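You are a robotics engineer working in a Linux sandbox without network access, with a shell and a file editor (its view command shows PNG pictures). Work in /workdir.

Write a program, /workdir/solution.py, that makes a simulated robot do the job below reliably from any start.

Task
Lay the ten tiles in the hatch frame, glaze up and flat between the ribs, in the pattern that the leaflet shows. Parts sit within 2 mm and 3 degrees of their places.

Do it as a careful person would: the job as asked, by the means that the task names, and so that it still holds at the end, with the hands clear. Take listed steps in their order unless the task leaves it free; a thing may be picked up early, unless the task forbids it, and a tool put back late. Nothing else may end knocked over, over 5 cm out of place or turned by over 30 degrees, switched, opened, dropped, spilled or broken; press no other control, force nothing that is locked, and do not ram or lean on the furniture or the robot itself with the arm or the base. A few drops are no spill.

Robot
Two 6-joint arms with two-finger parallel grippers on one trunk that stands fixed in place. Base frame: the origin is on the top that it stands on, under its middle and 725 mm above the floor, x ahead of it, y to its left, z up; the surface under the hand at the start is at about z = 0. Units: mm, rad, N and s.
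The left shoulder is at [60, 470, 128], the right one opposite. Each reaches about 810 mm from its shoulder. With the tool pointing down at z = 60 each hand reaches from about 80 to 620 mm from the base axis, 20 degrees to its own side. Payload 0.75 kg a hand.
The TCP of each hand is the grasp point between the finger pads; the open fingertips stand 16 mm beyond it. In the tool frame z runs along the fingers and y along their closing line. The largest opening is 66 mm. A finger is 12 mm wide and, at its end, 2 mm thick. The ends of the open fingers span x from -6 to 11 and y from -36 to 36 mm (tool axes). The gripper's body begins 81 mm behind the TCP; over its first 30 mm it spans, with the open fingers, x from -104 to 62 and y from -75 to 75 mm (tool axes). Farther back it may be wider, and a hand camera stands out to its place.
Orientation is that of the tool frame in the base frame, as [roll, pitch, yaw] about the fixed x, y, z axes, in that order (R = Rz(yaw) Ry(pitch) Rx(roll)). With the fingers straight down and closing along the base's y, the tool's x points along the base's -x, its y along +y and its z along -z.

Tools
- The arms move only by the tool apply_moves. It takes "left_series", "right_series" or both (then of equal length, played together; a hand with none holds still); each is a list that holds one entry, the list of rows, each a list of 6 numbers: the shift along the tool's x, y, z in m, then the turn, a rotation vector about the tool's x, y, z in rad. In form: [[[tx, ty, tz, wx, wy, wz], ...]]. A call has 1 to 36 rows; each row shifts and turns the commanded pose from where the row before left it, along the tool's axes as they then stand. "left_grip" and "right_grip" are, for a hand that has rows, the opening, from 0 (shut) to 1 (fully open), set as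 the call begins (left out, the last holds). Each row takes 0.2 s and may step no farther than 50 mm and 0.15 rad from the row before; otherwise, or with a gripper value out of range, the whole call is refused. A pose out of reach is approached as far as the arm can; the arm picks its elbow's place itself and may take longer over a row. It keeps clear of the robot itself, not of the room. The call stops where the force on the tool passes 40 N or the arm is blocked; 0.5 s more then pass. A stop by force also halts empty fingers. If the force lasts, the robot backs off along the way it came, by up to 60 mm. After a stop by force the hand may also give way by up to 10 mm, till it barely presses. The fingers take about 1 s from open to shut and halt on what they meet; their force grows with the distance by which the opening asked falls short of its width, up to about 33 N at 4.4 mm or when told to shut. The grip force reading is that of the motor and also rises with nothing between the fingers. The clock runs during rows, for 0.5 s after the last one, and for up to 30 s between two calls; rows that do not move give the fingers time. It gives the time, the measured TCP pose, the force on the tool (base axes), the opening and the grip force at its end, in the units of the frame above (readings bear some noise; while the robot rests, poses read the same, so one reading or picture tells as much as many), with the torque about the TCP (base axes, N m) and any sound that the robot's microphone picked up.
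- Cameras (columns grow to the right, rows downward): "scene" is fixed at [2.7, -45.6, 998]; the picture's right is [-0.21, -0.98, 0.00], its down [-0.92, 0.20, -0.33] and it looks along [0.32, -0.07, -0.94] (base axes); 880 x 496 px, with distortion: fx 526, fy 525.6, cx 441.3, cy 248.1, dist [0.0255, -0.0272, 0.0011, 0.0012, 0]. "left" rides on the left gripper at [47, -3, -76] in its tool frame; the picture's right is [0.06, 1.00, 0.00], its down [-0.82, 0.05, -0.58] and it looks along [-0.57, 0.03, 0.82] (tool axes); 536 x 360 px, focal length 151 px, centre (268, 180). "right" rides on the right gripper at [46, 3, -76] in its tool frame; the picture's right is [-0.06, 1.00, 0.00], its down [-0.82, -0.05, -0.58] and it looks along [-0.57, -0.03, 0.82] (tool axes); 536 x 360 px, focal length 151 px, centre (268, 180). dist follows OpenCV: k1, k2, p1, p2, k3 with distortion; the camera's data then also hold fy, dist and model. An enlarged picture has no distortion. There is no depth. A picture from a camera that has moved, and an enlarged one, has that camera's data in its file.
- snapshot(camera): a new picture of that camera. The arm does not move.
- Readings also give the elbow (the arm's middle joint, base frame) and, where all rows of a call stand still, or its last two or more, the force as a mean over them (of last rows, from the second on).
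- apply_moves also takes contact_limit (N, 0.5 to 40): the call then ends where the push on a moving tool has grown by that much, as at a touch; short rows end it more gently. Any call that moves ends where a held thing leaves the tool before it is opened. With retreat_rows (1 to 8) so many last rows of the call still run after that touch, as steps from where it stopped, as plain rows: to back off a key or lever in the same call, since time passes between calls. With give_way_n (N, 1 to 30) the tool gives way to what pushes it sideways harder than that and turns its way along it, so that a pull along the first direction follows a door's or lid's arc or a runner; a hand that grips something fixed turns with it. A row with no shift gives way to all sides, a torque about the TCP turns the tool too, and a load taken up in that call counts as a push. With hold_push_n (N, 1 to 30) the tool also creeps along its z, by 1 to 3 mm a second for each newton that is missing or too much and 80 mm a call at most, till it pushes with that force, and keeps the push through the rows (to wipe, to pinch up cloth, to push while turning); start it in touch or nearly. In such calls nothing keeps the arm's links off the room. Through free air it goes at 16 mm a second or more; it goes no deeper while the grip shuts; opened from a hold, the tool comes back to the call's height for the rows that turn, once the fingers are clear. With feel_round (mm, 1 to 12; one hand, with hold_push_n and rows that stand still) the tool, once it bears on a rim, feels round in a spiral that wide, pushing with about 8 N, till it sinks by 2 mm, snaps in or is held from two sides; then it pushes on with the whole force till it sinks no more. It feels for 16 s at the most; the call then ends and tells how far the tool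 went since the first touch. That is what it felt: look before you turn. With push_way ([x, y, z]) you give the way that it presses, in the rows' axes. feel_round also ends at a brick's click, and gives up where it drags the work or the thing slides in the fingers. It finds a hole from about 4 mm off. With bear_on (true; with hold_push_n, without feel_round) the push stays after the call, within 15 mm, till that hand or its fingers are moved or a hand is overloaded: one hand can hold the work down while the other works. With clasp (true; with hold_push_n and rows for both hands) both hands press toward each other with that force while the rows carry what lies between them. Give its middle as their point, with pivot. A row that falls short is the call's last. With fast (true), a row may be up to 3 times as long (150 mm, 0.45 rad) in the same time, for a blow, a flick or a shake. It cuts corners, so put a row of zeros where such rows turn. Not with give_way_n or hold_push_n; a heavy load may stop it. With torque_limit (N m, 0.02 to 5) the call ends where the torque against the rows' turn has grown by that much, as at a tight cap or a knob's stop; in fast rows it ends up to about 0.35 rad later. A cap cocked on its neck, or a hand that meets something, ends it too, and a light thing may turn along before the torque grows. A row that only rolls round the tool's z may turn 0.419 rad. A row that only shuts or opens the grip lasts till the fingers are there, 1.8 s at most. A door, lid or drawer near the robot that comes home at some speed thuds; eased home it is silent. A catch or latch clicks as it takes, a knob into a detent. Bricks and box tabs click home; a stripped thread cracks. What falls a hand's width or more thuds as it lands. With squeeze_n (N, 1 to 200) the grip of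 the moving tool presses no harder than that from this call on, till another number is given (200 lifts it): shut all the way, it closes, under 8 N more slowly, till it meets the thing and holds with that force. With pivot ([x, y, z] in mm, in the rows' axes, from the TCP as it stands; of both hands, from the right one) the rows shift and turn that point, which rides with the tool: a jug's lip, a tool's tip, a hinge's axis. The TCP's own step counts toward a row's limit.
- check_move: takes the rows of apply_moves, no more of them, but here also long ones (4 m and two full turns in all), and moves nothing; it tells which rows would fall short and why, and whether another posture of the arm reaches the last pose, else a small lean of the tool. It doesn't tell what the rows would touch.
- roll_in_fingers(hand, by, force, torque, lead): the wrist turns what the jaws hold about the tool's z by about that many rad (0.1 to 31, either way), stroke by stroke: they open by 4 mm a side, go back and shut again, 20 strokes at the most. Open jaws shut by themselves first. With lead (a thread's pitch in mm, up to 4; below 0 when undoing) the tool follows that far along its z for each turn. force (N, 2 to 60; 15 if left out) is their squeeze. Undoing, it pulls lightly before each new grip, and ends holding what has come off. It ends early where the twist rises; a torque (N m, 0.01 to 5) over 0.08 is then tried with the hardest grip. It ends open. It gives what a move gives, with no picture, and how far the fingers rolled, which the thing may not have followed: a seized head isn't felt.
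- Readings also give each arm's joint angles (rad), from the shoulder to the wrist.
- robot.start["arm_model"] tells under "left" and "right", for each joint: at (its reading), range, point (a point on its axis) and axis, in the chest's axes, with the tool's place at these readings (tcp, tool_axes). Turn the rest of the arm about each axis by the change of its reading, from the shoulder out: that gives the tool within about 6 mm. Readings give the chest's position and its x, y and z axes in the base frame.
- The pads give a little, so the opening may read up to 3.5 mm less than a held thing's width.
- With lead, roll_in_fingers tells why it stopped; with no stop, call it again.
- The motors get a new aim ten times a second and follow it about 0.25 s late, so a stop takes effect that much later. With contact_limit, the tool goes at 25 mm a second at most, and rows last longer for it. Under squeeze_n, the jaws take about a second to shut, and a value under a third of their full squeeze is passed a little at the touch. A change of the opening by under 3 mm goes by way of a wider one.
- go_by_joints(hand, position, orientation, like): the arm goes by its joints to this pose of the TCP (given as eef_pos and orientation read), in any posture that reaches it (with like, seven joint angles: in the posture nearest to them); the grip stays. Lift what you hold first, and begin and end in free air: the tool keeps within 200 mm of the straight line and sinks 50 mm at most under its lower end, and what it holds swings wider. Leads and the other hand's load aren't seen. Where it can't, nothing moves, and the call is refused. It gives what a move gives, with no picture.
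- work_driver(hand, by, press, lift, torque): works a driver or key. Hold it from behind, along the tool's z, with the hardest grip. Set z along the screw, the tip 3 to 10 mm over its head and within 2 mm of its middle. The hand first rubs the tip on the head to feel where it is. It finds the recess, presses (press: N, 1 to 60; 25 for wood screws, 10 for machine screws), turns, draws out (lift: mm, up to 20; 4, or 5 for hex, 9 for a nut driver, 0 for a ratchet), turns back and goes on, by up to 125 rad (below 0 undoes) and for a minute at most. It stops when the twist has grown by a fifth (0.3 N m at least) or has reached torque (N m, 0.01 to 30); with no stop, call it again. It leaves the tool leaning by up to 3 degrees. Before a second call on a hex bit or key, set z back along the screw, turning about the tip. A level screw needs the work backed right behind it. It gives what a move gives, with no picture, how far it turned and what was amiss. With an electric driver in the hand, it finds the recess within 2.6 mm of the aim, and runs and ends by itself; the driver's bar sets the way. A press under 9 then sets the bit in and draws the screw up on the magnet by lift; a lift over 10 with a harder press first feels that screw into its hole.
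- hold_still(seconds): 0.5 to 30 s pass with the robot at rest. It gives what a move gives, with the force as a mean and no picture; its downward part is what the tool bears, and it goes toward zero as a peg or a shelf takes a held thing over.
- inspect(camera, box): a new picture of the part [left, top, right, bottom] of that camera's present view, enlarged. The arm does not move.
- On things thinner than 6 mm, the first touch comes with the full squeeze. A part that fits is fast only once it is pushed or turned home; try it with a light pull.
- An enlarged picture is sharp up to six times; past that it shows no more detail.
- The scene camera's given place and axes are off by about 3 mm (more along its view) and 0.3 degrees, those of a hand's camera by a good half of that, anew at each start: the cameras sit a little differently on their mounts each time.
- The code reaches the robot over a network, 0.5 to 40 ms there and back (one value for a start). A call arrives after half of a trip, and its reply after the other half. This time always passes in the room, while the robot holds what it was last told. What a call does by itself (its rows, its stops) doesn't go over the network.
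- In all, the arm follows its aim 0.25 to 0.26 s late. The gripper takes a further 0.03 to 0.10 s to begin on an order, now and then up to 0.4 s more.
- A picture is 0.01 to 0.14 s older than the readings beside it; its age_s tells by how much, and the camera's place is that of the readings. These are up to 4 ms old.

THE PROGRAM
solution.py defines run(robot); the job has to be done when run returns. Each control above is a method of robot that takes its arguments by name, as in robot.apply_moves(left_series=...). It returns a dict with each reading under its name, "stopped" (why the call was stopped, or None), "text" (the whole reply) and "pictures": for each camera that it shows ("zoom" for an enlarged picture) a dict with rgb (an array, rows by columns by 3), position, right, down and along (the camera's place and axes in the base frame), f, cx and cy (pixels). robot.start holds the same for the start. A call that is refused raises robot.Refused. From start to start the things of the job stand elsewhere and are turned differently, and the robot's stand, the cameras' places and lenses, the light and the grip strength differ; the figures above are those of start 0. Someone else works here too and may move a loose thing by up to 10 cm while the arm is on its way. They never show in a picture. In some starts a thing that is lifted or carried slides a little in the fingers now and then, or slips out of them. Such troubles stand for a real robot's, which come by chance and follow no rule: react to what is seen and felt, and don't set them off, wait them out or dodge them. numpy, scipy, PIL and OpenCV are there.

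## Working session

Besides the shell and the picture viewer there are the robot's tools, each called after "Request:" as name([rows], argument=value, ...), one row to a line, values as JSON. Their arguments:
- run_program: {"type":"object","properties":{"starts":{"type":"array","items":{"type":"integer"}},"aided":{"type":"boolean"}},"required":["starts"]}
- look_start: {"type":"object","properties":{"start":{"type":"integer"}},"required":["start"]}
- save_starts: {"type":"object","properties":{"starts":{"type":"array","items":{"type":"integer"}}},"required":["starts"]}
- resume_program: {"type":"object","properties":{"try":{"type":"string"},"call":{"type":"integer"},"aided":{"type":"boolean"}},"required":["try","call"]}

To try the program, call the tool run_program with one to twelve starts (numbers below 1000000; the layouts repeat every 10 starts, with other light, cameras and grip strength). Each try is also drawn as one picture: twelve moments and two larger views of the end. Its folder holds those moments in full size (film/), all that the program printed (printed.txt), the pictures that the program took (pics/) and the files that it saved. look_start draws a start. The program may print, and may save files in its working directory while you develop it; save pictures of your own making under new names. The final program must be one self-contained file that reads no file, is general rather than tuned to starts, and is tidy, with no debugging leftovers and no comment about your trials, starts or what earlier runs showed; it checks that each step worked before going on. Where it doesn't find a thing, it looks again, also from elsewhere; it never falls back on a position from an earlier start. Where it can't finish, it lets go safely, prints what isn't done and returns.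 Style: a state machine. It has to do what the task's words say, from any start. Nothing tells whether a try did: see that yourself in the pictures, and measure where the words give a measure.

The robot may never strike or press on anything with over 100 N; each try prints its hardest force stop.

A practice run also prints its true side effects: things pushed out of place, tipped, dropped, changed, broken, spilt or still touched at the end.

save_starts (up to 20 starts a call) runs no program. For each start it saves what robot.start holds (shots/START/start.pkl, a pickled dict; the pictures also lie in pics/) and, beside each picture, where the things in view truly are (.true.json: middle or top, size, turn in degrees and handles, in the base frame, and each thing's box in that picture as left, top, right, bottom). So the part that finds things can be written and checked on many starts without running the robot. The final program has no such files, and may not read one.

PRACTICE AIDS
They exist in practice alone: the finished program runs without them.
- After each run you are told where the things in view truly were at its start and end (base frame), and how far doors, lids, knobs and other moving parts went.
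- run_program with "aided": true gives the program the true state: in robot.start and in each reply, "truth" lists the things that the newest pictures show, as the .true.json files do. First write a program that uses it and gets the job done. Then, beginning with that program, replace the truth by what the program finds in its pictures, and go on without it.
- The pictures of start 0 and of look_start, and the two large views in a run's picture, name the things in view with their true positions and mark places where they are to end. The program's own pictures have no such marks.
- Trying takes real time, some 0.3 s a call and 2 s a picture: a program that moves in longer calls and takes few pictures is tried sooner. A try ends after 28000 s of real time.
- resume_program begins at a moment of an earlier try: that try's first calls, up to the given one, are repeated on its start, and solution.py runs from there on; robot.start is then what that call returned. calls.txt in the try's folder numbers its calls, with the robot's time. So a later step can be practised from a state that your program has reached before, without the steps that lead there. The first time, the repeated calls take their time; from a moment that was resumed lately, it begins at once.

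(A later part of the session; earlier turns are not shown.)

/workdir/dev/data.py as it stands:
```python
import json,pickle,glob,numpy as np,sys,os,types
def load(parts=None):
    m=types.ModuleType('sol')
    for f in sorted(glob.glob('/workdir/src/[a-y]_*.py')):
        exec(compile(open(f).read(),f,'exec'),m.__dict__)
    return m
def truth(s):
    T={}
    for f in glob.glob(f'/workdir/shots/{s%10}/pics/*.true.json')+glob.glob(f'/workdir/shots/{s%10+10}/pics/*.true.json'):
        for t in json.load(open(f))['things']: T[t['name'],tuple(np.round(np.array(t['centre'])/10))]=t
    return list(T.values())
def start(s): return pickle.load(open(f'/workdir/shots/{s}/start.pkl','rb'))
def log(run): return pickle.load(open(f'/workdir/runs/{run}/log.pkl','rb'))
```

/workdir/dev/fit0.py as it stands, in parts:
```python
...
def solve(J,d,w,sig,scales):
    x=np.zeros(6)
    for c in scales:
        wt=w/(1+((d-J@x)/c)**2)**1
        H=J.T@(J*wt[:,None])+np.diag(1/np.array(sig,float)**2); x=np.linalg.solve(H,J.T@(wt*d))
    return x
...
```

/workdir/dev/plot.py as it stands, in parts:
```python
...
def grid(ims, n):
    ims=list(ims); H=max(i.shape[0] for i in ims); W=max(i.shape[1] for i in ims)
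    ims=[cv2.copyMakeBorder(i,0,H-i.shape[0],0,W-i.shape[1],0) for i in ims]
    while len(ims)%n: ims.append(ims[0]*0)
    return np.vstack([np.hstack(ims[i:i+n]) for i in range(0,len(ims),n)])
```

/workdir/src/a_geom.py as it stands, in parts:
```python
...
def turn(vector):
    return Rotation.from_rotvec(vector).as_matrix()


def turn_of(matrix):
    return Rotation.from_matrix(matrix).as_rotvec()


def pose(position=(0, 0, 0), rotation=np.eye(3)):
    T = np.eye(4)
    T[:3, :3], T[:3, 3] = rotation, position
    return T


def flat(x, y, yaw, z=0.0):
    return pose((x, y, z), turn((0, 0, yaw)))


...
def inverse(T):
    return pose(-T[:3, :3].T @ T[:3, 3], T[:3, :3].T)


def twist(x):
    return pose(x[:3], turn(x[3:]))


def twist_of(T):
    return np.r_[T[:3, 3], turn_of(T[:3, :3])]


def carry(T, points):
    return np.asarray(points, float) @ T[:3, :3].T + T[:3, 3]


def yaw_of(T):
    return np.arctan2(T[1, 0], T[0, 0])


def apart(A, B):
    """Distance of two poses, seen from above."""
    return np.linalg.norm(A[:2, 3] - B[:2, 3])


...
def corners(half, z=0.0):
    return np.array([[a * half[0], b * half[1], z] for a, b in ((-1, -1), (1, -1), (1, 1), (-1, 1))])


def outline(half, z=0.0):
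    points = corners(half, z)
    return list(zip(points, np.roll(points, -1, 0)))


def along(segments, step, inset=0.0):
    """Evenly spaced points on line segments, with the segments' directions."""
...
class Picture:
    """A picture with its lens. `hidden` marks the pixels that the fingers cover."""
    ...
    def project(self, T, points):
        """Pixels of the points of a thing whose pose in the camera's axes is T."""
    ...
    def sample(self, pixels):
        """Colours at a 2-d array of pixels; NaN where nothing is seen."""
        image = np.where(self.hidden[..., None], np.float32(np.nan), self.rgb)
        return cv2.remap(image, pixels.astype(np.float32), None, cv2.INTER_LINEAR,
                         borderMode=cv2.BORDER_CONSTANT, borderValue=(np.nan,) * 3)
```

View /workdir/v/a.png

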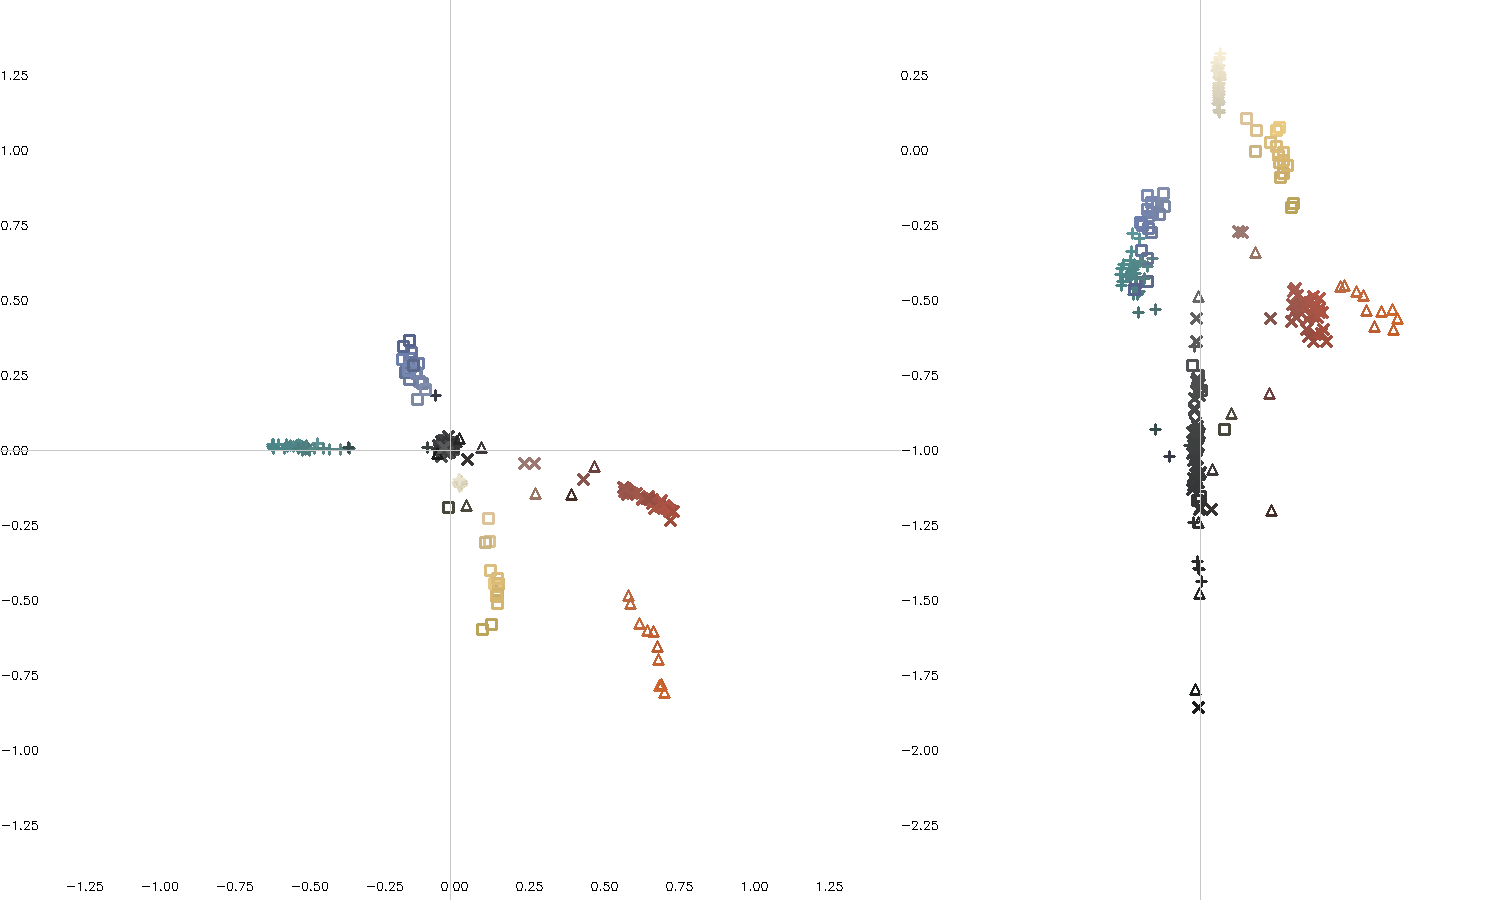

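```bash
cd /workdir && cat > src/b_find.py <<'EOF'


# ---------------------------------------------------------------- finding things roughly

TABLE = (60, 640, -700, 640)  # the part of the table that is searched: x from, to, y from, to
# Hue, its allowance and the range of saturation, of the log colour against the table's grey.
HUES = {"teal": (179, 25, 0.2, 9), "blue": (116, 28, 0.1, 9), "red": (-13, 15, 0.22, 9),
        "yellow": (-75, 20, 0.19, 9), "cream": (-75, 30, 0.06, 0.26), "orange": (-45, 14, 0.4, 9)}


class Plan:
    """A picture redrawn as a map of the table, seen from straight above."""

    def __init__(self, picture, camera, area=TABLE, step=2.0, height=8.0):
        self.origin, self.step = np.array([area[0], area[2]]), step
        x, y = np.meshgrid(np.arange(area[0], area[1], step), np.arange(area[2], area[3], step))
        points = np.dstack([x, y, np.full_like(x, height)])
        rgb = picture.sample(picture.project(inverse(camera), points))
        self.seen = np.isfinite(rgb[..., 0]) & (carry(inverse(camera), points)[..., 2] > 20)
        self.log = np.log(np.nan_to_num(rgb) + 2)
        known = self.log[self.seen]
        if len(known):
            bright = known.mean(1)
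            self.log -= np.median(known[bright >= np.percentile(bright, 35)], 0)
        smooth = cv2.GaussianBlur(self.log, (0, 0), 0.8)
        red, blue = smooth[..., 0] - smooth[..., 1], smooth[..., 2] - smooth[..., 1]
        self.hue, self.saturation = np.degrees(np.arctan2(blue, red)), np.hypot(red, blue)
        self.value = smooth.mean(2)

    def mask(self, colour):
        if colour == "black":
            return self.seen & (self.value < -0.55) & (self.saturation < 0.2)
        hue, allowance, low, high = HUES[colour]
        return (self.seen & (np.abs((self.hue - hue + 180) % 360 - 180) < allowance)
                & (self.saturation > low) & (self.saturation < high)
                & (self.value > (-0.05 if colour == "cream" else -1.2)))

    def at(self, layer, points):
        cells = np.round((points[:, :2] - self.origin) / self.step).astype(int)
        cells = np.clip(cells, 0, np.array(layer.shape[1::-1]) - 1)
        return layer[cells[:, 1], cells[:, 0]]

    def patches(self, colour):
        """Pose, size and fullness of the rectangles round the patches of one colour."""
        mask = self.mask(colour).astype(np.uint8)
        brush = np.ones((int(5 / self.step) | 1,) * 2, np.uint8)
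        if colour in ("blue", "yellow"):
            mask = cv2.morphologyEx(mask, cv2.MORPH_CLOSE, brush, iterations=2)
        mask = cv2.morphologyEx(mask, cv2.MORPH_OPEN, brush)
        for contour in cv2.findContours(mask, cv2.RETR_EXTERNAL, cv2.CHAIN_APPROX_SIMPLE)[0]:
            centre, size, angle = cv2.minAreaRect(contour)
            if min(size) * self.step > 6:
                yaw = np.radians(angle + (90 if size[0] < size[1] else 0))
                yield (flat(*(self.origin + self.step * np.array(centre)), yaw),
                       self.step * (np.sort(size)[::-1] + 1),
                       cv2.contourArea(contour) / (size[0] * size[1]))

    def tiles(self, colour, slack=1.0):
        """Poses of the tiles of one colour that are seen whole, the likeliest first."""
        size, found = np.array(SIZES[colour]), []
        for place, extent, fullness in self.patches(colour):
            misfit = np.abs(extent - size - 2) / (5 + 0.09 * size) / slack
            if misfit.max() > 1 or fullness < 0.68:
                continue
            ring = carry(place, along(outline(extent / 2 + 7), 5)[0])
            light = self.at(self.seen, ring) & (self.at(self.value, ring) > -0.5)
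            if light.mean() > (0.8 if colour == "black" else 0.5):
                found.append((misfit.sum() + 4 * (2 - fullness - light.mean()), place))
        return [place for _, place in sorted(found, key=lambda entry: entry[0])]

    def frame(self):
        """The frame's pose, from its orange tab and the straight edges that go with it."""
        field = edge_field(self.log, ~self.seen, 0.7)
        points, ways = along(frame_lines(), 8)
        shifts = np.mgrid[-15:16:3, -15:16:3].reshape(2, -1).T
        best, best_score = None, 0.3
        for tab, extent, _ in self.patches("orange"):
            if not 20 < extent[0] < 70 or extent[1] > 35:
                continue
            for yaw in np.radians(np.arange(0, 360, 2)):
                if abs(np.cos(yaw - yaw_of(tab))) < 0.8:
                    continue
                place = flat(*tab[:2, 3], yaw) @ pose((0, -OUTER[1] - 9, 0))
                spots = (carry(place, points)[:, :2] + shifts[:, None]).reshape(-1, 2)
                twice = 2 * (yaw + np.arctan2(ways[:, 1], ways[:, 0]))
                scores = -(self.at(field, spots).reshape(len(shifts), -1, 2)
                           * np.c_[np.cos(twice), np.sin(twice)]).sum(2).mean(1)
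                if scores.max() > best_score:
                    best, best_score = pose((*shifts[scores.argmax()], 0)) @ place, scores.max()
        self.score = best_score
        return best


def frame_lines():
    ribs = [((*a, RIDGE - 1.5), (*b, RIDGE - 1.5)) for a, b in RIBS]
    return ribs + outline(np.add(INNER, OUTER) / 2, RIM - 1)


def edge_field(log, hidden, blur):
    """For each pixel, the doubled direction across its edge, of length 0 (none) to 1 (clear)."""
    smooth = cv2.GaussianBlur(log, (0, 0), blur)
    gx, gy = cv2.Sobel(smooth, cv2.CV_32F, 1, 0) / 8, cv2.Sobel(smooth, cv2.CV_32F, 0, 1) / 8
    xx, yy, xy = (gx * gx).mean(2), (gy * gy).mean(2), (gx * gy).mean(2)
    field = np.dstack([xx - yy, 2 * xy]) / (xx + yy + 0.012 ** 2)[..., None]
    field[cv2.dilate(hidden.astype(np.uint8), np.ones((5, 5))) > 0] = 0
    return cv2.GaussianBlur(field, (0, 0), 1.2)
EOF
cat > dev/t_find.py <<'EOF'
from data import *; from plot import *; import time
S=load(); globals().update(S.__dict__)
np.set_printoptions(precision=1, suppress=True, linewidth=200)
NAME={(49,49):'square tile',(49,23):'narrow tile',(101,49):'long tile'}
cases=[(s,start(s)['pictures']['scene']) for s in range(20)]
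for s in (4,12,23,36): cases+=[(s,r['pictures']['scene']) for k,a,r,c in log(f'007_start{s}') if k=='look' and a['tag']=='scene']
ims=[]
for s,d in cases:
    t0=time.time(); p=Picture(d); P=Plan(p,p.place); tr=truth(s); out=[]; im=(np.exp(P.log)*160).clip(0,255).astype(np.uint8)[...,::-1].copy()
    for c in SIZES:
        for W in P.tiles(c):
            t=min((t for t in tr if t['name']==NAME[SIZES[c]]),key=lambda t:np.linalg.norm(W[:2,3]-t['centre'][:2]))
            e=np.linalg.norm(W[:2,3]-t['centre'][:2]); m=90 if 'square' in t['name'] else 180; dy=(np.degrees(yaw_of(W))-t['yaw']+m/2)%m-m/2
            out.append('%s %.0f/%.0f'%(c[:3],e,dy) if e<20 else 'FALSE %s %s'%(c,W[:2,3]))
            cv2.polylines(im,[((carry(W,corners(np.array(SIZES[c])/2+5))[:,:2]-P.origin)/2).round().astype(np.int32)],True,(0,255,0))
    F=P.frame(); t=[t for t in tr if 'frame' in t['name']][0]; Ft=flat(*t['centre'][:2],np.radians(t['yaw']))@pose((0,-8.5,0))
    print(s,len(out),'F',None if F is None else '%.0f/%.0f'%(apart(F,Ft),np.degrees(yaw_of(inverse(F)@Ft))),'%.2f'%P.score,', '.join(out),'%.1fs'%(time.time()-t0))
    ims.append(np.ascontiguousarray(im.transpose(1,0,2)[::-1,::-1]))
cv2.imwrite('v/a.png',cv2.resize(grid(ims,4),None,fx=.72,fy=.72,interpolation=cv2.INTER_AREA))
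EOF
python3 dev/t_find.py
```

```text
0 8 F 8/-0 0.51 yel 7/-0, blu 3/2, bla 6/-1, red 6/1, red 5/1, tea 4/1, cre 5/0, cre 5/1 0.3s
1 8 F 4/0 0.39 blu 2/-0, bla 2/1, bla 3/-1, red 1/0, red 4/1, tea 3/-0, tea 2/-0, cre 2/-1 0.2s
2 7 F 11/-1 0.52 blu 4/1, bla 4/-1, bla 9/-3, red 5/-0, tea 3/-0, tea 8/1, cre 4/1 0.2s
3 6 F 7/-0 0.60 yel 5/0, bla 6/-1, red 6/0, red 7/1, cre 1/-0, cre 4/0 0.2s
4 9 F 8/2 0.33 yel 2/5, blu 3/-2, bla 2/-0, bla 5/0, red 2/-0, red 3/4, tea 4/-0, tea 1/-0, cre 2/-0 0.2s
5 6 F None 0.30 blu 4/-0, bla 5/-1, bla 2/-1, red 5/1, tea 2/-0, cre 5/0 0.1s
6 9 F None 0.30 blu 4/-0, bla 4/1, bla 9/-3, red 5/-1, red 9/-0, tea 8/-0, tea 5/0, cre 5/0, cre 5/-1 0.1s
7 6 F 8/-1 0.49 yel 4/0, blu 4/0, bla 4/1, red 4/-1, tea 4/0, cre 4/-0 0.2s
8 7 F 9/0 0.59 blu 5/0, bla 6/2, red 5/0, tea 5/2, tea 9/0, cre 2/0, cre 3/1 0.2s
9 5 F None 0.30 yel 3/1, blu 8/-3, bla 10/4, tea 4/1, cre 4/-0 0.1s
10 7 F None 0.30 yel 6/-0, bla 7/-0, bla 8/-1, red 5/0, red 8/1, cre 9/0, cre 5/-0 0.1s
11 6 F None 0.30 yel 2/1, bla 2/2, red 1/2, tea 2/-0, tea 2/-0, cre 2/-1 0.2s
12 8 F 8/1 0.43 yel 2/0, blu 3/-0, bla 4/0, bla 2/1, red 2/-2, red 1/-0, cre 3/0, cre 3/1 0.2s
13 7 F 12/-0 0.50 blu 8/0, bla 4/-0, red 6/1, red 4/-0, tea 8/-0, tea 4/1, cre 5/-1 0.2s
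14 9 F None 0.30 yel 4/5, blu 5/1, bla 3/1, red 6/0, red 4/-1, tea 5/0, tea 4/0, cre 5/-0, cre 4/0 0.1s
15 9 F 8/0 0.53 yel 2/-2, blu 1/0, bla 1/1, red 2/1, red 3/-1, tea 2/-0, tea 3/0, cre 2/0, cre 3/0 0.2s
16 8 F None 0.30 blu 5/-1, bla 5/2, bla 4/-3, red 5/-0, red 5/2, tea 5/-0, cre 5/0, cre 7/0 0.1s
17 6 F 11/-1 0.48 yel 9/0, bla 10/1, red 9/1, red 9/0, cre 8/1, cre 9/1 0.2s
18 8 F None 0.30 blu 5/-2, bla 4/-1, bla 2/-2, red 4/0, red 5/0, tea 3/2, cre 5/-0, cre 2/-1 0.1s
19 9 F None 0.30 yel 14/0, blu 10/-3, bla 12/4, bla 15/-2, red 11/0, red 14/0, tea 11/-1, cre 9/-0, cre 9/-1 0.1s
4 7 F 9/-0 0.47 blu 4/-1, bla 2/-0, bla 5/0, red 3/0, tea 4/0, cre 2/-0, cre 2/-0 0.2s
12 7 F 6/-1 0.45 yel 2/1, bla 2/1, red 2/-0, red 1/-0, tea 3/0, tea 2/0, cre 3/0 0.2s
23 9 F 4/-0 0.48 yel 6/0, blu 6/-0, bla 6/-0, red 6/-1, red 8/-0, tea 7/1, tea 6/0, cre 8/-1, cre 5/-1 0.2s
36 8 F 7/0 0.52 blu 6/-0, bla 2/0, red 4/3, red 1/2, tea 5/-1, tea 2/-0, cre 5/-1, cre 5/-1 0.2s
```

View /workdir/v/a.png

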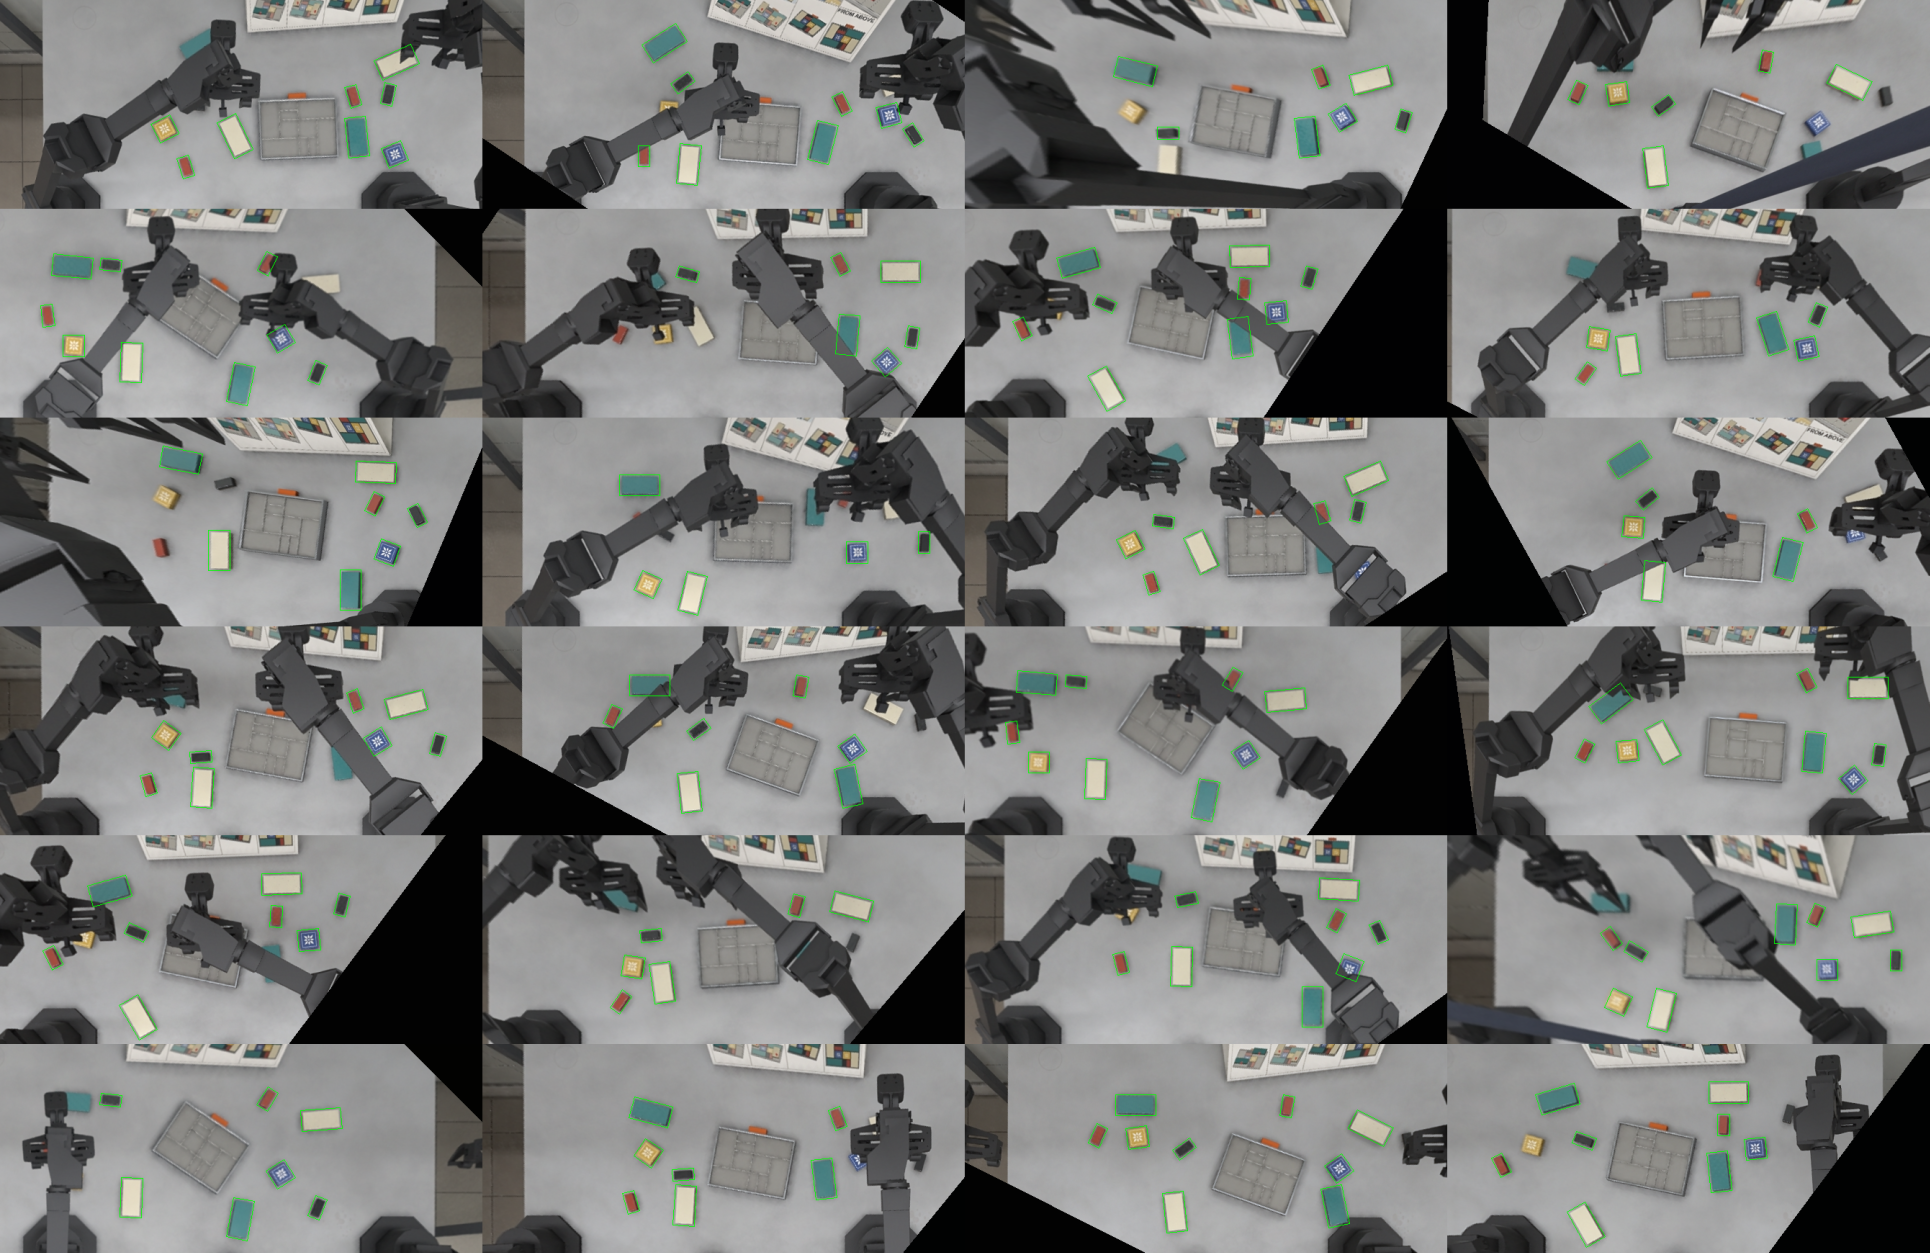

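```bash
cd /workdir && cat > dev/t.py <<'EOF'
from data import *; from plot import *
ims=[]
for s in (4,12,23,36):
    P=[r['pictures']['zoom']['rgb'] for k,a,r,c in log(f'007_start{s}') if k=='look' and a['tag']=='cal']
    print(s,[int(np.percentile(p[...,1],70)) for p in P])
    o=0 if s in(4,36) else 10
    ims+=[P[o+1][...,::-1],P[o+6][...,::-1],P[(o+10)%20+1][...,::-1]]
cv2.imwrite('v/a.png',grid(ims,3))
EOF
sed -i 's/^import json/import cv2,json/' dev/data.py; python3 dev/t.py
```

```text
4 [136, 129, 111, 140, 104, 146, 124, 136, 129, 137, 152, 144, 134, 164, 128, 137, 153, 144, 142, 136]
12 [139, 134, 135, 142, 146, 131, 148, 125, 150, 132, 122, 122, 127, 114, 132, 107, 102, 121, 145, 126]
23 [135, 132, 129, 126, 126, 135, 140, 133, 143, 153, 157, 153, 149, 133, 151, 143, 143, 124, 144, 143]
36 [142, 133, 134, 118, 126, 126, 120, 134, 132, 144, 139, 163, 155, 153, 157, 144, 150, 177, 153, 139]
```

View /workdir/v/a.png

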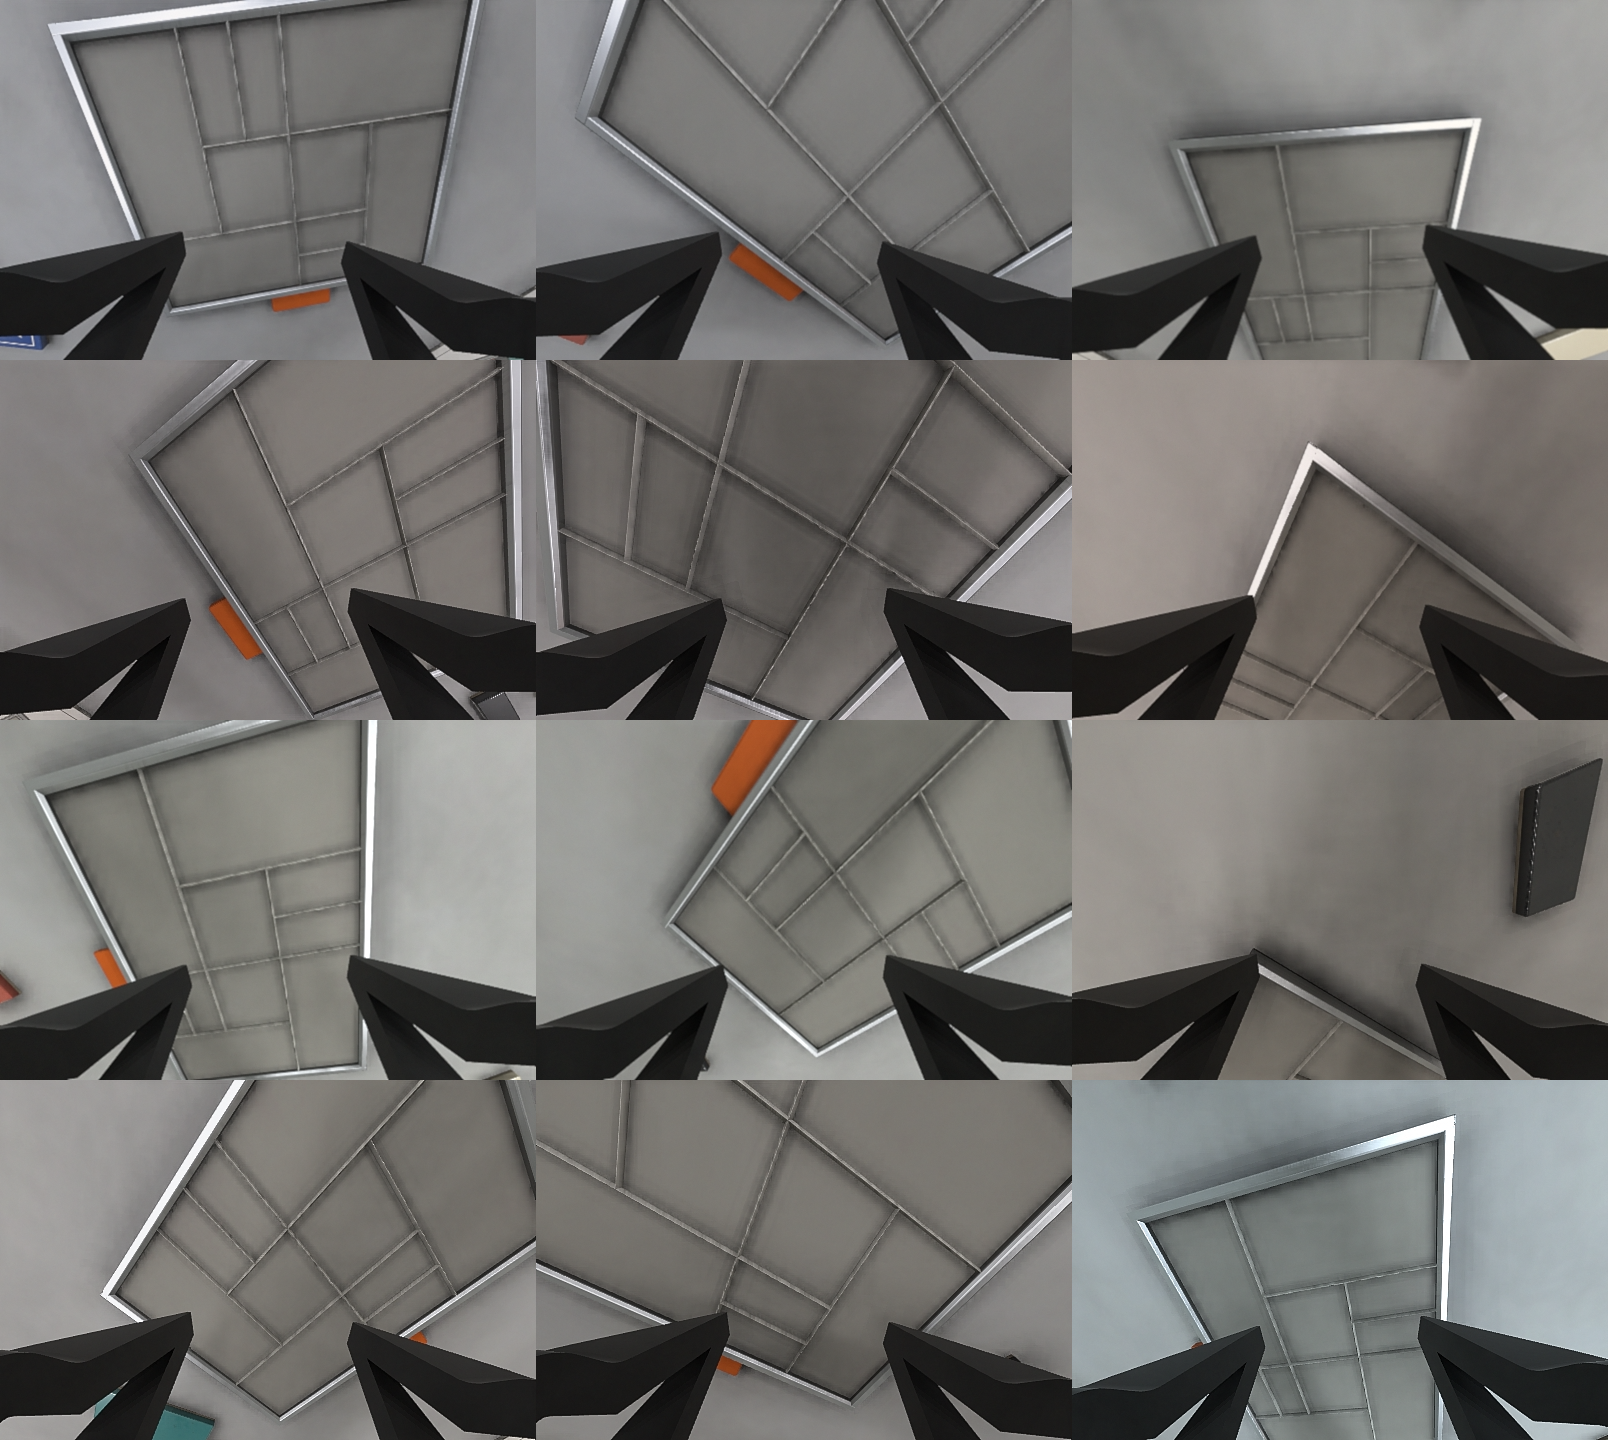

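```bash
cd /workdir && cat > src/c_fit.py <<'EOF'


# ---------------------------------------------------------------- fitting outlines to pictures

# Points on a thing's edges, the edges' ways, their outward sides, weights and a detector.
Edges = namedtuple("Edges", "points ways sides weights detect")
# The pose in the camera's axes, its covariance, and how many points were seen and agree.
Fit = namedtuple("Fit", "pose spread seen agree")
STRIDE = 0.5  # px between the samples across an edge
UP = np.array([0.0, 0.0, 1.0])


def spread_of(shift, height, tilt, yaw):
    return np.diag(np.array([shift, shift, height, tilt, tilt, yaw], float) ** 2)


def slope_of(profiles):
    return gaussian_filter1d(profiles, 1.5, axis=1, order=1, truncate=3) / STRIDE


def brightening(profiles, _):
    """Responds where the picture gets brighter outward."""
    response = slope_of(np.log(profiles.mean(2) + 30)) / 0.07
    return response, 1.0


def any_step(profiles, _):
    return np.abs(slope_of(np.log(profiles.mean(2) + 30))) / 0.07, 1.0


def light_line(profiles, scales):
    """Responds to the light crest of a rib."""
    log = np.log(profiles.mean(2) + 30)
    widths = np.maximum(1.1, 0.6 * scales) / STRIDE
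    return np.array([-gaussian_filter1d(row, width, order=2, truncate=3) * width ** 2 / 0.02
                     for row, width in zip(log, widths)]), 1.0


def glaze_end(glaze):
    """A detector for steps that have the colour `glaze` inside and not outside."""
    tint = glaze - glaze.mean()

    def detect(profiles, scales):
        value = profiles.mean(2)
        off_tint = np.linalg.norm(profiles - value[..., None] - tint, axis=2)
        alike = np.exp(-(off_tint / (6 + 0.45 * np.linalg.norm(tint))) ** 2
                       - ((value - glaze.mean()) / 45) ** 2)
        gate = np.zeros_like(alike)
        for k, scale in enumerate(scales):
            near, far = (int(round(v)) for v in np.array([0.3, 1.8]) * max(scale, 1.6) / STRIDE)
            window = np.r_[np.zeros(near + 1), np.ones(far - near) / (far - near)]
            gate[k] = np.convolve(np.nan_to_num(alike[k]), np.r_[-window[:0:-1], window], "same")
        return np.linalg.norm(slope_of(profiles), axis=2) / 10, np.clip(2 * gate, 0, 1)
    return detect


def cross_edges(picture, T, edges, reach):
    """Looks across each edge point. Gives the pixel shift per twist, and the candidates:
    for each its point's number, its offset in px and its strength."""
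    at = picture.project(T, edges.points)
    tangent = picture.project(T, edges.points + 2.2 * edges.ways) - at
    normal = np.c_[-tangent[:, 1], tangent[:, 0]] / np.linalg.norm(tangent, axis=1)[:, None]
    scales = ((picture.project(T, edges.points + edges.sides) - at) * normal).sum(1)
    normal *= np.where(scales < 0, -1, 1)[:, None]
    steps = np.arange(-reach - 14, reach + 14.1, STRIDE)
    pixels = (at[:, None, None] + steps[:, None, None] * normal[:, None, None]
              + np.linspace(-1, 1, 7)[:, None] * tangent[:, None, None])
    profiles = picture.sample(pixels.reshape(len(at), -1, 2)).reshape(len(at), -1, 7, 3).mean(2)
    response, gate = edges.detect(profiles, np.clip(np.abs(scales), 0.3, 5))
    strength = np.nan_to_num(np.maximum(response, 0) / (1 + np.abs(response)) * gate)
    a, b, c = response[:, :-2], response[:, 1:-1], response[:, 2:]
    i, k = np.nonzero((b > a) & (b >= c) & (strength[:, 1:-1] > 0.15) & (np.abs(steps[1:-1]) <= reach))
    offsets = steps[k + 1] + STRIDE * 0.5 * (a - c)[i, k] / (a - 2 * b + c)[i, k]
    X = carry(T, edges.points)
    pull = np.c_[normal, -(normal * X[:, :2]).sum(1) / X[:, 2]] * picture.f[0] / X[:, 2:] @ T[:3, :3]
    seen = np.isfinite(response[:, len(steps) // 2])
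    return np.c_[pull, np.cross(edges.points, pull)], i, offsets, strength[i, k + 1], seen


def fit_outline(picture, start, spread, edges_at, reaches):
    """The pose near `start` (covariance `spread`) at which the most edge points agree with the
    picture. edges_at(T) lists the edges to be seen at the pose T."""
    root, T, rng = np.linalg.cholesky(spread), start, np.random.default_rng(0)
    for reach in reaches:
        rows, offsets, weights, owners, seen = [], [], [], [], 0
        for edges in edges_at(T):
            if len(edges.points):
                J, i, offset, strength, visible = cross_edges(picture, T, edges, reach)
                rows.append(J[i] @ root)
                offsets.append(offset)
                weights.append(strength * edges.weights[i])
                owners.append(i + 10000 * len(rows))
                seen += visible.sum()
        if sum(map(len, rows)) < 6:
            return Fit(start, spread, seen, 0)
        A, d, w, owners = map(np.concatenate, (rows, offsets, weights, owners))
        prior = np.linalg.solve(root, twist_of(inverse(T) @ start))
        d = d - A @ prior

        def score(X, width):
            return np.exp(-0.5 * ((X @ A.T - d) / width) ** 2) @ w - 0.4 * (X ** 2).sum(1)

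        picks = rng.choice(len(d), (1500 if reach > 4 else 50, 7), p=w ** 3 / (w ** 3).sum())
        B = A[picks].transpose(0, 2, 1)
        X = np.linalg.solve(B @ A[picks] + 0.25 * np.eye(6), B @ d[picks][..., None])[..., 0]
        X = np.vstack([-prior, X[np.argsort(-score(X, 1.2))[:25]]])
        for width in (1.5, 1.2, 1.0, 0.8, 0.8, 0.8):
            trust = w * np.exp(-0.5 * ((X @ A.T - d) / width) ** 2) / 0.4 ** 2
            H = (A.T * trust[:, None]) @ A + np.eye(6)
            X = np.linalg.solve(H, ((trust * d) @ A)[..., None])[..., 0]
        best = score(X, 0.8).argmax()
        T = T @ twist(root @ (X[best] + prior))
    agree = len(set(owners[np.abs(A @ X[best] - d) < 1.2]))
    # Neighbouring points share their errors, so they count for a fraction each.
    information = (H[best] - np.eye(6)) / 6 + np.eye(6)
    return Fit(T, root @ np.linalg.inv(information) @ root.T, seen, agree)


def box_points(colour, margin=0.0):
    half = np.array(SIZES[colour]) / 2 + margin
    return np.vstack([corners(half), corners(half, THICK)])


def cover(picture, outlines):
    """A mask of the convex hulls round some sets of pixels."""
    mask = np.zeros(picture.hidden.shape, np.uint8)
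    for pixels in outlines:
        cv2.fillConvexPoly(mask, cv2.convexHull(np.round(pixels).astype(np.int32)), 1)
    return mask > 0


def glaze_of(picture, T, colour):
    """The colour that the picture shows on a tile at the pose T; None if too little is seen."""
    half = np.array(SIZES[colour]) / 2 - 2.5
    x, y = np.meshgrid(np.linspace(-half[0], half[0], 24), np.linspace(-half[1], half[1], 14))
    rgb = picture.sample(picture.project(T, np.dstack([x, y, 0 * x + THICK]))).reshape(-1, 3)
    rgb = rgb[np.isfinite(rgb[:, 0])]
    return np.median(rgb, 0) if len(rgb) > 25 else None


def tile_edges(colour, eye, glaze, near_too=True):
    """The outline of a tile's glaze as seen from `eye`: its rounded top edge on the far sides,
    the foot of the glaze on the near ones."""
    points, ways = along(outline(np.array(SIZES[colour]) / 2, THICK), 4.5, inset=2)
    sides = np.cross(ways, UP)
    slant = ((points - eye) * sides).sum(1) / (eye[2] - THICK)
    far = slant > 0
    tangent = (sides + slant[:, None] * UP) / np.hypot(1, slant)[:, None]
    points = np.where(far[:, None], points + ROUNDING * (tangent - sides - UP), points - GLAZE * UP)
    keep = far | near_too | (slant > -0.04)
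    return Edges(points[keep], ways[keep], sides[keep], np.where(slant > -0.04, 1, 0.15)[keep],
                 glaze_end(glaze))


ROUNDING, GLAZE = 0.8, 7.0


def fit_tile(picture, colour, start, spread, reaches=(12, 4, 3)):
    def edges_at(T):
        glaze = glaze_of(picture, T, colour)
        return [] if glaze is None else [tile_edges(colour, inverse(T)[:3, 3], glaze)]
    return fit_outline(picture, start, spread, edges_at, reaches)


def fit_frame(picture, start, spread, laid=(), skip=(), reaches=(14, 5, 3)):
    """Fits ribs, rim and the tiles `laid`, given as (colour, pose in the frame); the tiles
    `skip` only hide what lies behind them."""
    def edges_at(T):
        eye = inverse(T)[:3, 3]
        covered = cover(picture, [picture.project(T @ place, box_points(colour, 1.2))
                                  for colour, place in (*laid, *skip)])

        def clear(points, ways, weights, detect):
            u = np.round(picture.project(T, points)).astype(int)
            keep = ((u >= 0) & (u < covered.shape[::-1])).all(1) & (weights > 0)
            keep[keep] = ~covered[u[keep, 1], u[keep, 0]]
            return Edges(points[keep], ways[keep], np.cross(ways[keep], UP), weights[keep], detect)

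        points, ways = along([((*a, CREST), (*b, CREST)) for a, b in RIBS], 6.5)
        free = (np.abs((points[:, :2] * np.abs(ways[:, :2])).sum(1) % 26 - 13) < 9).astype(float)
        groups = [clear(points, ways, free, light_line)]
        for half, z, detect in ((INNER, WALL, brightening), (OUTER, RIM, any_step)):
            points, ways = along(outline(half, z), 6.5, inset=4)
            slant = ((points - eye) * np.cross(ways, UP)).sum(1) / (eye[2] - z)
            weights = np.where(slant > 0.1, 0.7, 0.4) if half is INNER else 0.4 * (slant > 0)
            groups.append(clear(points, ways, weights, detect))
        for colour, place in laid:
            glaze = glaze_of(picture, T @ place, colour)
            if glaze is not None:
                e = tile_edges(colour, inverse(T @ place)[:3, 3], glaze, near_too=False)
                R = place[:3, :3].T
                groups.append(Edges(carry(place, e.points), e.ways @ R, e.sides @ R, 0.3 * e.weights, e.detect))
        return groups
    return fit_outline(picture, start, spread, edges_at, reaches)


CREST, WALL = 11.0, 11.7


def sweep_frame(picture, start, spread, seed):
    """Searches widely for the pose at which the frame's lines run along edges of the picture."""
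    field = edge_field(np.log(picture.rgb + 10), picture.hidden, 1.0)
    points, ways = along(frame_lines(), 9)
    rng, mean = np.random.default_rng(seed), np.zeros(6)
    for blur, count in zip((14, 11, 8, 6, 5, 4, 3, 2, 1.5), (5000, *[1200] * 8)):
        draws = rng.multivariate_normal(mean, spread, count)
        R = (start[:3, :3] @ turn(draws[:, 3:])).transpose(0, 2, 1)
        X, E = points @ R + carry(start, draws[:, :3])[:, None], ways @ R
        u = X[..., :2] / np.maximum(X[..., 2:], 1.0)
        t = E[..., :2] - u * E[..., 2:]
        g = cv2.remap(cv2.GaussianBlur(field, (0, 0), blur),
                      (u * picture.f + picture.centre).astype(np.float32), None, cv2.INTER_LINEAR)
        scores = -((g[..., 0] * (t[..., 0] ** 2 - t[..., 1] ** 2) + g[..., 1] * 2 * t[..., 0] * t[..., 1])
                   / (t ** 2).sum(-1)).sum(1)
        best = draws[np.argsort(-scores)[:40]]
        mean = best[:6].mean(0)
        spread = 1.2 * (best - mean).T @ (best - mean) / len(best)
    return start @ twist(mean)


# ---------------------------------------------------------------- the fingers in the picture

TIP = 16.0  # from the TCP to the fingertips


def finger_line(gap, side):
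    """A finger's outline in the tool's axes: knuckle, back, tip and inner edge."""
    points = np.array([[25, 70, -44], [25, 20, -42], [14, 22, -29], [5, 1.8, TIP], [5, 0, TIP],
                       [-5, 0, TIP], [-23.5, 5.5, -34], [-23.5, 90, -34]])
    return (points + [0, gap / 2, 0]) * [1, side, 1]


def hide_fingers(picture, mount, gap):
    mask = np.zeros(picture.hidden.shape, np.uint8)
    for side in (-1, 1):
        pixels = picture.project(inverse(mount), finger_line(gap, side))
        cv2.fillPoly(mask, [np.round(pixels).astype(np.int32)], 1)
    picture.hidden = cv2.dilate(mask, np.ones((5, 5))) > 0


def fit_fingers(picture, mount, gap):
    """The tool's pose in the camera's axes, from the outline of its fingertips."""
    groups = []
    for side in (-1, 1):
        _, _, back, outer, a, b, inner, _ = finger_line(gap, side)
        for segment, step, weight in (((outer + 0.4 * (back - outer), outer), 3, 0.5), ((a, b), 1.5, 1),
                                      ((b, b + 0.5 * (inner - b)), 3, 0.5)):
            points, ways = along([segment], step, inset=2)
            sides = side * np.cross(points - mount[:3, 3], ways)
            sides /= np.linalg.norm(sides, axis=1)[:, None]
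            groups.append(Edges(points, ways, sides, np.full(len(points), weight), brightening))
    return fit_outline(picture, inverse(mount), spread_of(3, 3, 0.003, 0.003), lambda T: groups, (45, 8, 3))
EOF
cat >> dev/data.py <<'EOF'
def show(S,pic,groups_or_pts,T,im=None,col=(0,0,255),gamma=1):
    if im is None: im=(255*(pic.rgb[...,::-1]/255.)**gamma).astype(np.uint8).copy()
    for u in pic.project(T,groups_or_pts):
        if np.abs(u).max()<3000: cv2.circle(im,tuple(int(round(v*16)) for v in u),14,col,-1,cv2.LINE_AA,4)
    return im
def toolpose(S,r,h): return S.pose(r[h+'_eef_pos'],S.Rotation.from_euler('xyz',r[h+'_orientation']).as_matrix())
EOF
cat > dev/t.py <<'EOF'
from data import *; from plot import *; import time
S=load(); globals().update(S.__dict__)
np.set_printoptions(precision=2, suppress=True, linewidth=200)
ims=[]
for s in (4,12,23,36):
    L=log(f'007_start{s}'); st=L[0][2]
    for k,a,r,cmd in L:
        if k=='move': last=r
        if k=='look' and a['tag'] in('fing','fing2','grip'):
            h=a['cam']; p=Picture(list(r['pictures'].values())[0]); gap=last[h+'_finger_gap']; gap=66 if gap>65 else gap
            if a['tag']=='grip':
                hide_fingers(p,M,gap); im=(255*(p.rgb[...,::-1]/255.)**.6).astype(np.uint8).copy(); im[p.hidden,2]+=60
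                cv2.rectangle(im,(103,0),(433,222),(0,255,0))
                if s==36: ims.append(im)
                continue
            M0=inverse(toolpose(S,st,h))@Picture(st['pictures'][h]).place; t0=time.time()
            f=fit_fingers(p,M0,gap); M=inverse(f.pose); print(s,h,gap,f.seen,f.agree,M[:3,3],M[:3,3]-M0[:3,3],np.degrees(turn_of(M[:3,:3]@M0[:3,:3].T)),np.sqrt(np.diag(f.spread))[:3],'%.2f'%(time.time()-t0))
            if s in(4,36) and (gap>60 or (s==36 and gap<30)) and len(ims)<6: ims.append(show(S,p,np.vstack([along(list(zip(l[:-1],l[1:])),1.5)[0] for l in (finger_line(gap,1),finger_line(gap,-1))]),f.pose,gamma=.6))
cv2.imwrite('v/a.png',grid(ims,3))
EOF
python3 dev/t.py
```

```text
4 left 66 30 30 [ 43.73  -1.56 -77.62] [-2.99  0.5  -2.73] [-0.09 -0.08 -0.07] [0.09 0.08 0.17] 0.10
4 right 66 29 17 [ 43.34   0.83 -74.78] [-3.68 -2.9  -0.16] [-0.02 -0.05  0.15] [0.2  0.11 0.33] 0.06
4 right 49.8 34 34 [ 40.12   2.37 -75.14] [-6.89 -1.37 -0.51] [-0.   -0.07  0.16] [0.08 0.07 0.21] 0.07
4 right 22.6 34 34 [ 39.7    2.38 -74.03] [-7.32 -1.36  0.59] [ 0.02 -0.05  0.16] [0.15 0.06 0.44] 0.07
12 left 66 28 28 [ 42.73  -2.58 -72.28] [-2.41  0.02  2.61] [-0.09 -0.07  0.05] [0.1  0.08 0.17] 0.06
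12 right 66 30 30 [ 42.12   2.72 -77.1 ] [-4.41  1.77 -1.62] [ 0.08 -0.1   0.14] [0.08 0.08 0.17] 0.06
12 right 49.8 34 34 [ 41.96   2.71 -76.82] [-4.57  1.76 -1.34] [ 0.07 -0.07  0.16] [0.08 0.07 0.21] 0.06
12 right 22.7 34 34 [ 41.85   2.61 -76.7 ] [-4.68  1.66 -1.22] [ 0.03 -0.03  0.11] [0.17 0.06 0.46] 0.07
23 left 66 30 28 [ 44.33  -2.47 -76.42] [-0.78 -0.11 -2.  ] [-0.05 -0.08 -0.06] [0.1  0.08 0.18] 0.06
23 right 66 30 30 [ 44.94   2.78 -76.83] [-1.64  1.78 -1.84] [ 0.08 -0.04  0.09] [0.09 0.08 0.17] 0.05
23 right 49.9 34 34 [ 44.95   2.8  -76.76] [-1.63  1.79 -1.77] [ 0.11 -0.06  0.08] [0.09 0.07 0.22] 0.05
23 right 23.1 34 34 [ 45.34   2.71 -77.73] [-1.23  1.71 -2.74] [ 0.03 -0.02  0.07] [0.18 0.06 0.47] 0.05
36 left 66 31 31 [ 44.18  -4.58 -78.29] [-2.14 -2.71 -3.3 ] [-0.06 -0.08 -0.14] [0.08 0.08 0.17] 0.07
36 right 66 30 30 [ 46.05   2.76 -78.05] [ 0.68  0.55 -2.63] [-0.07 -0.11  0.26] [0.1  0.08 0.18] 0.06
36 right 50.3 34 34 [ 46.32   2.76 -78.78] [ 0.95  0.54 -3.36] [-0.1  -0.08  0.28] [0.1  0.07 0.22] 0.06
36 right 23.0 34 34 [ 46.31   2.66 -78.89] [ 0.94  0.45 -3.48] [-0.14 -0.04  0.24] [0.19 0.06 0.47] 0.07
```

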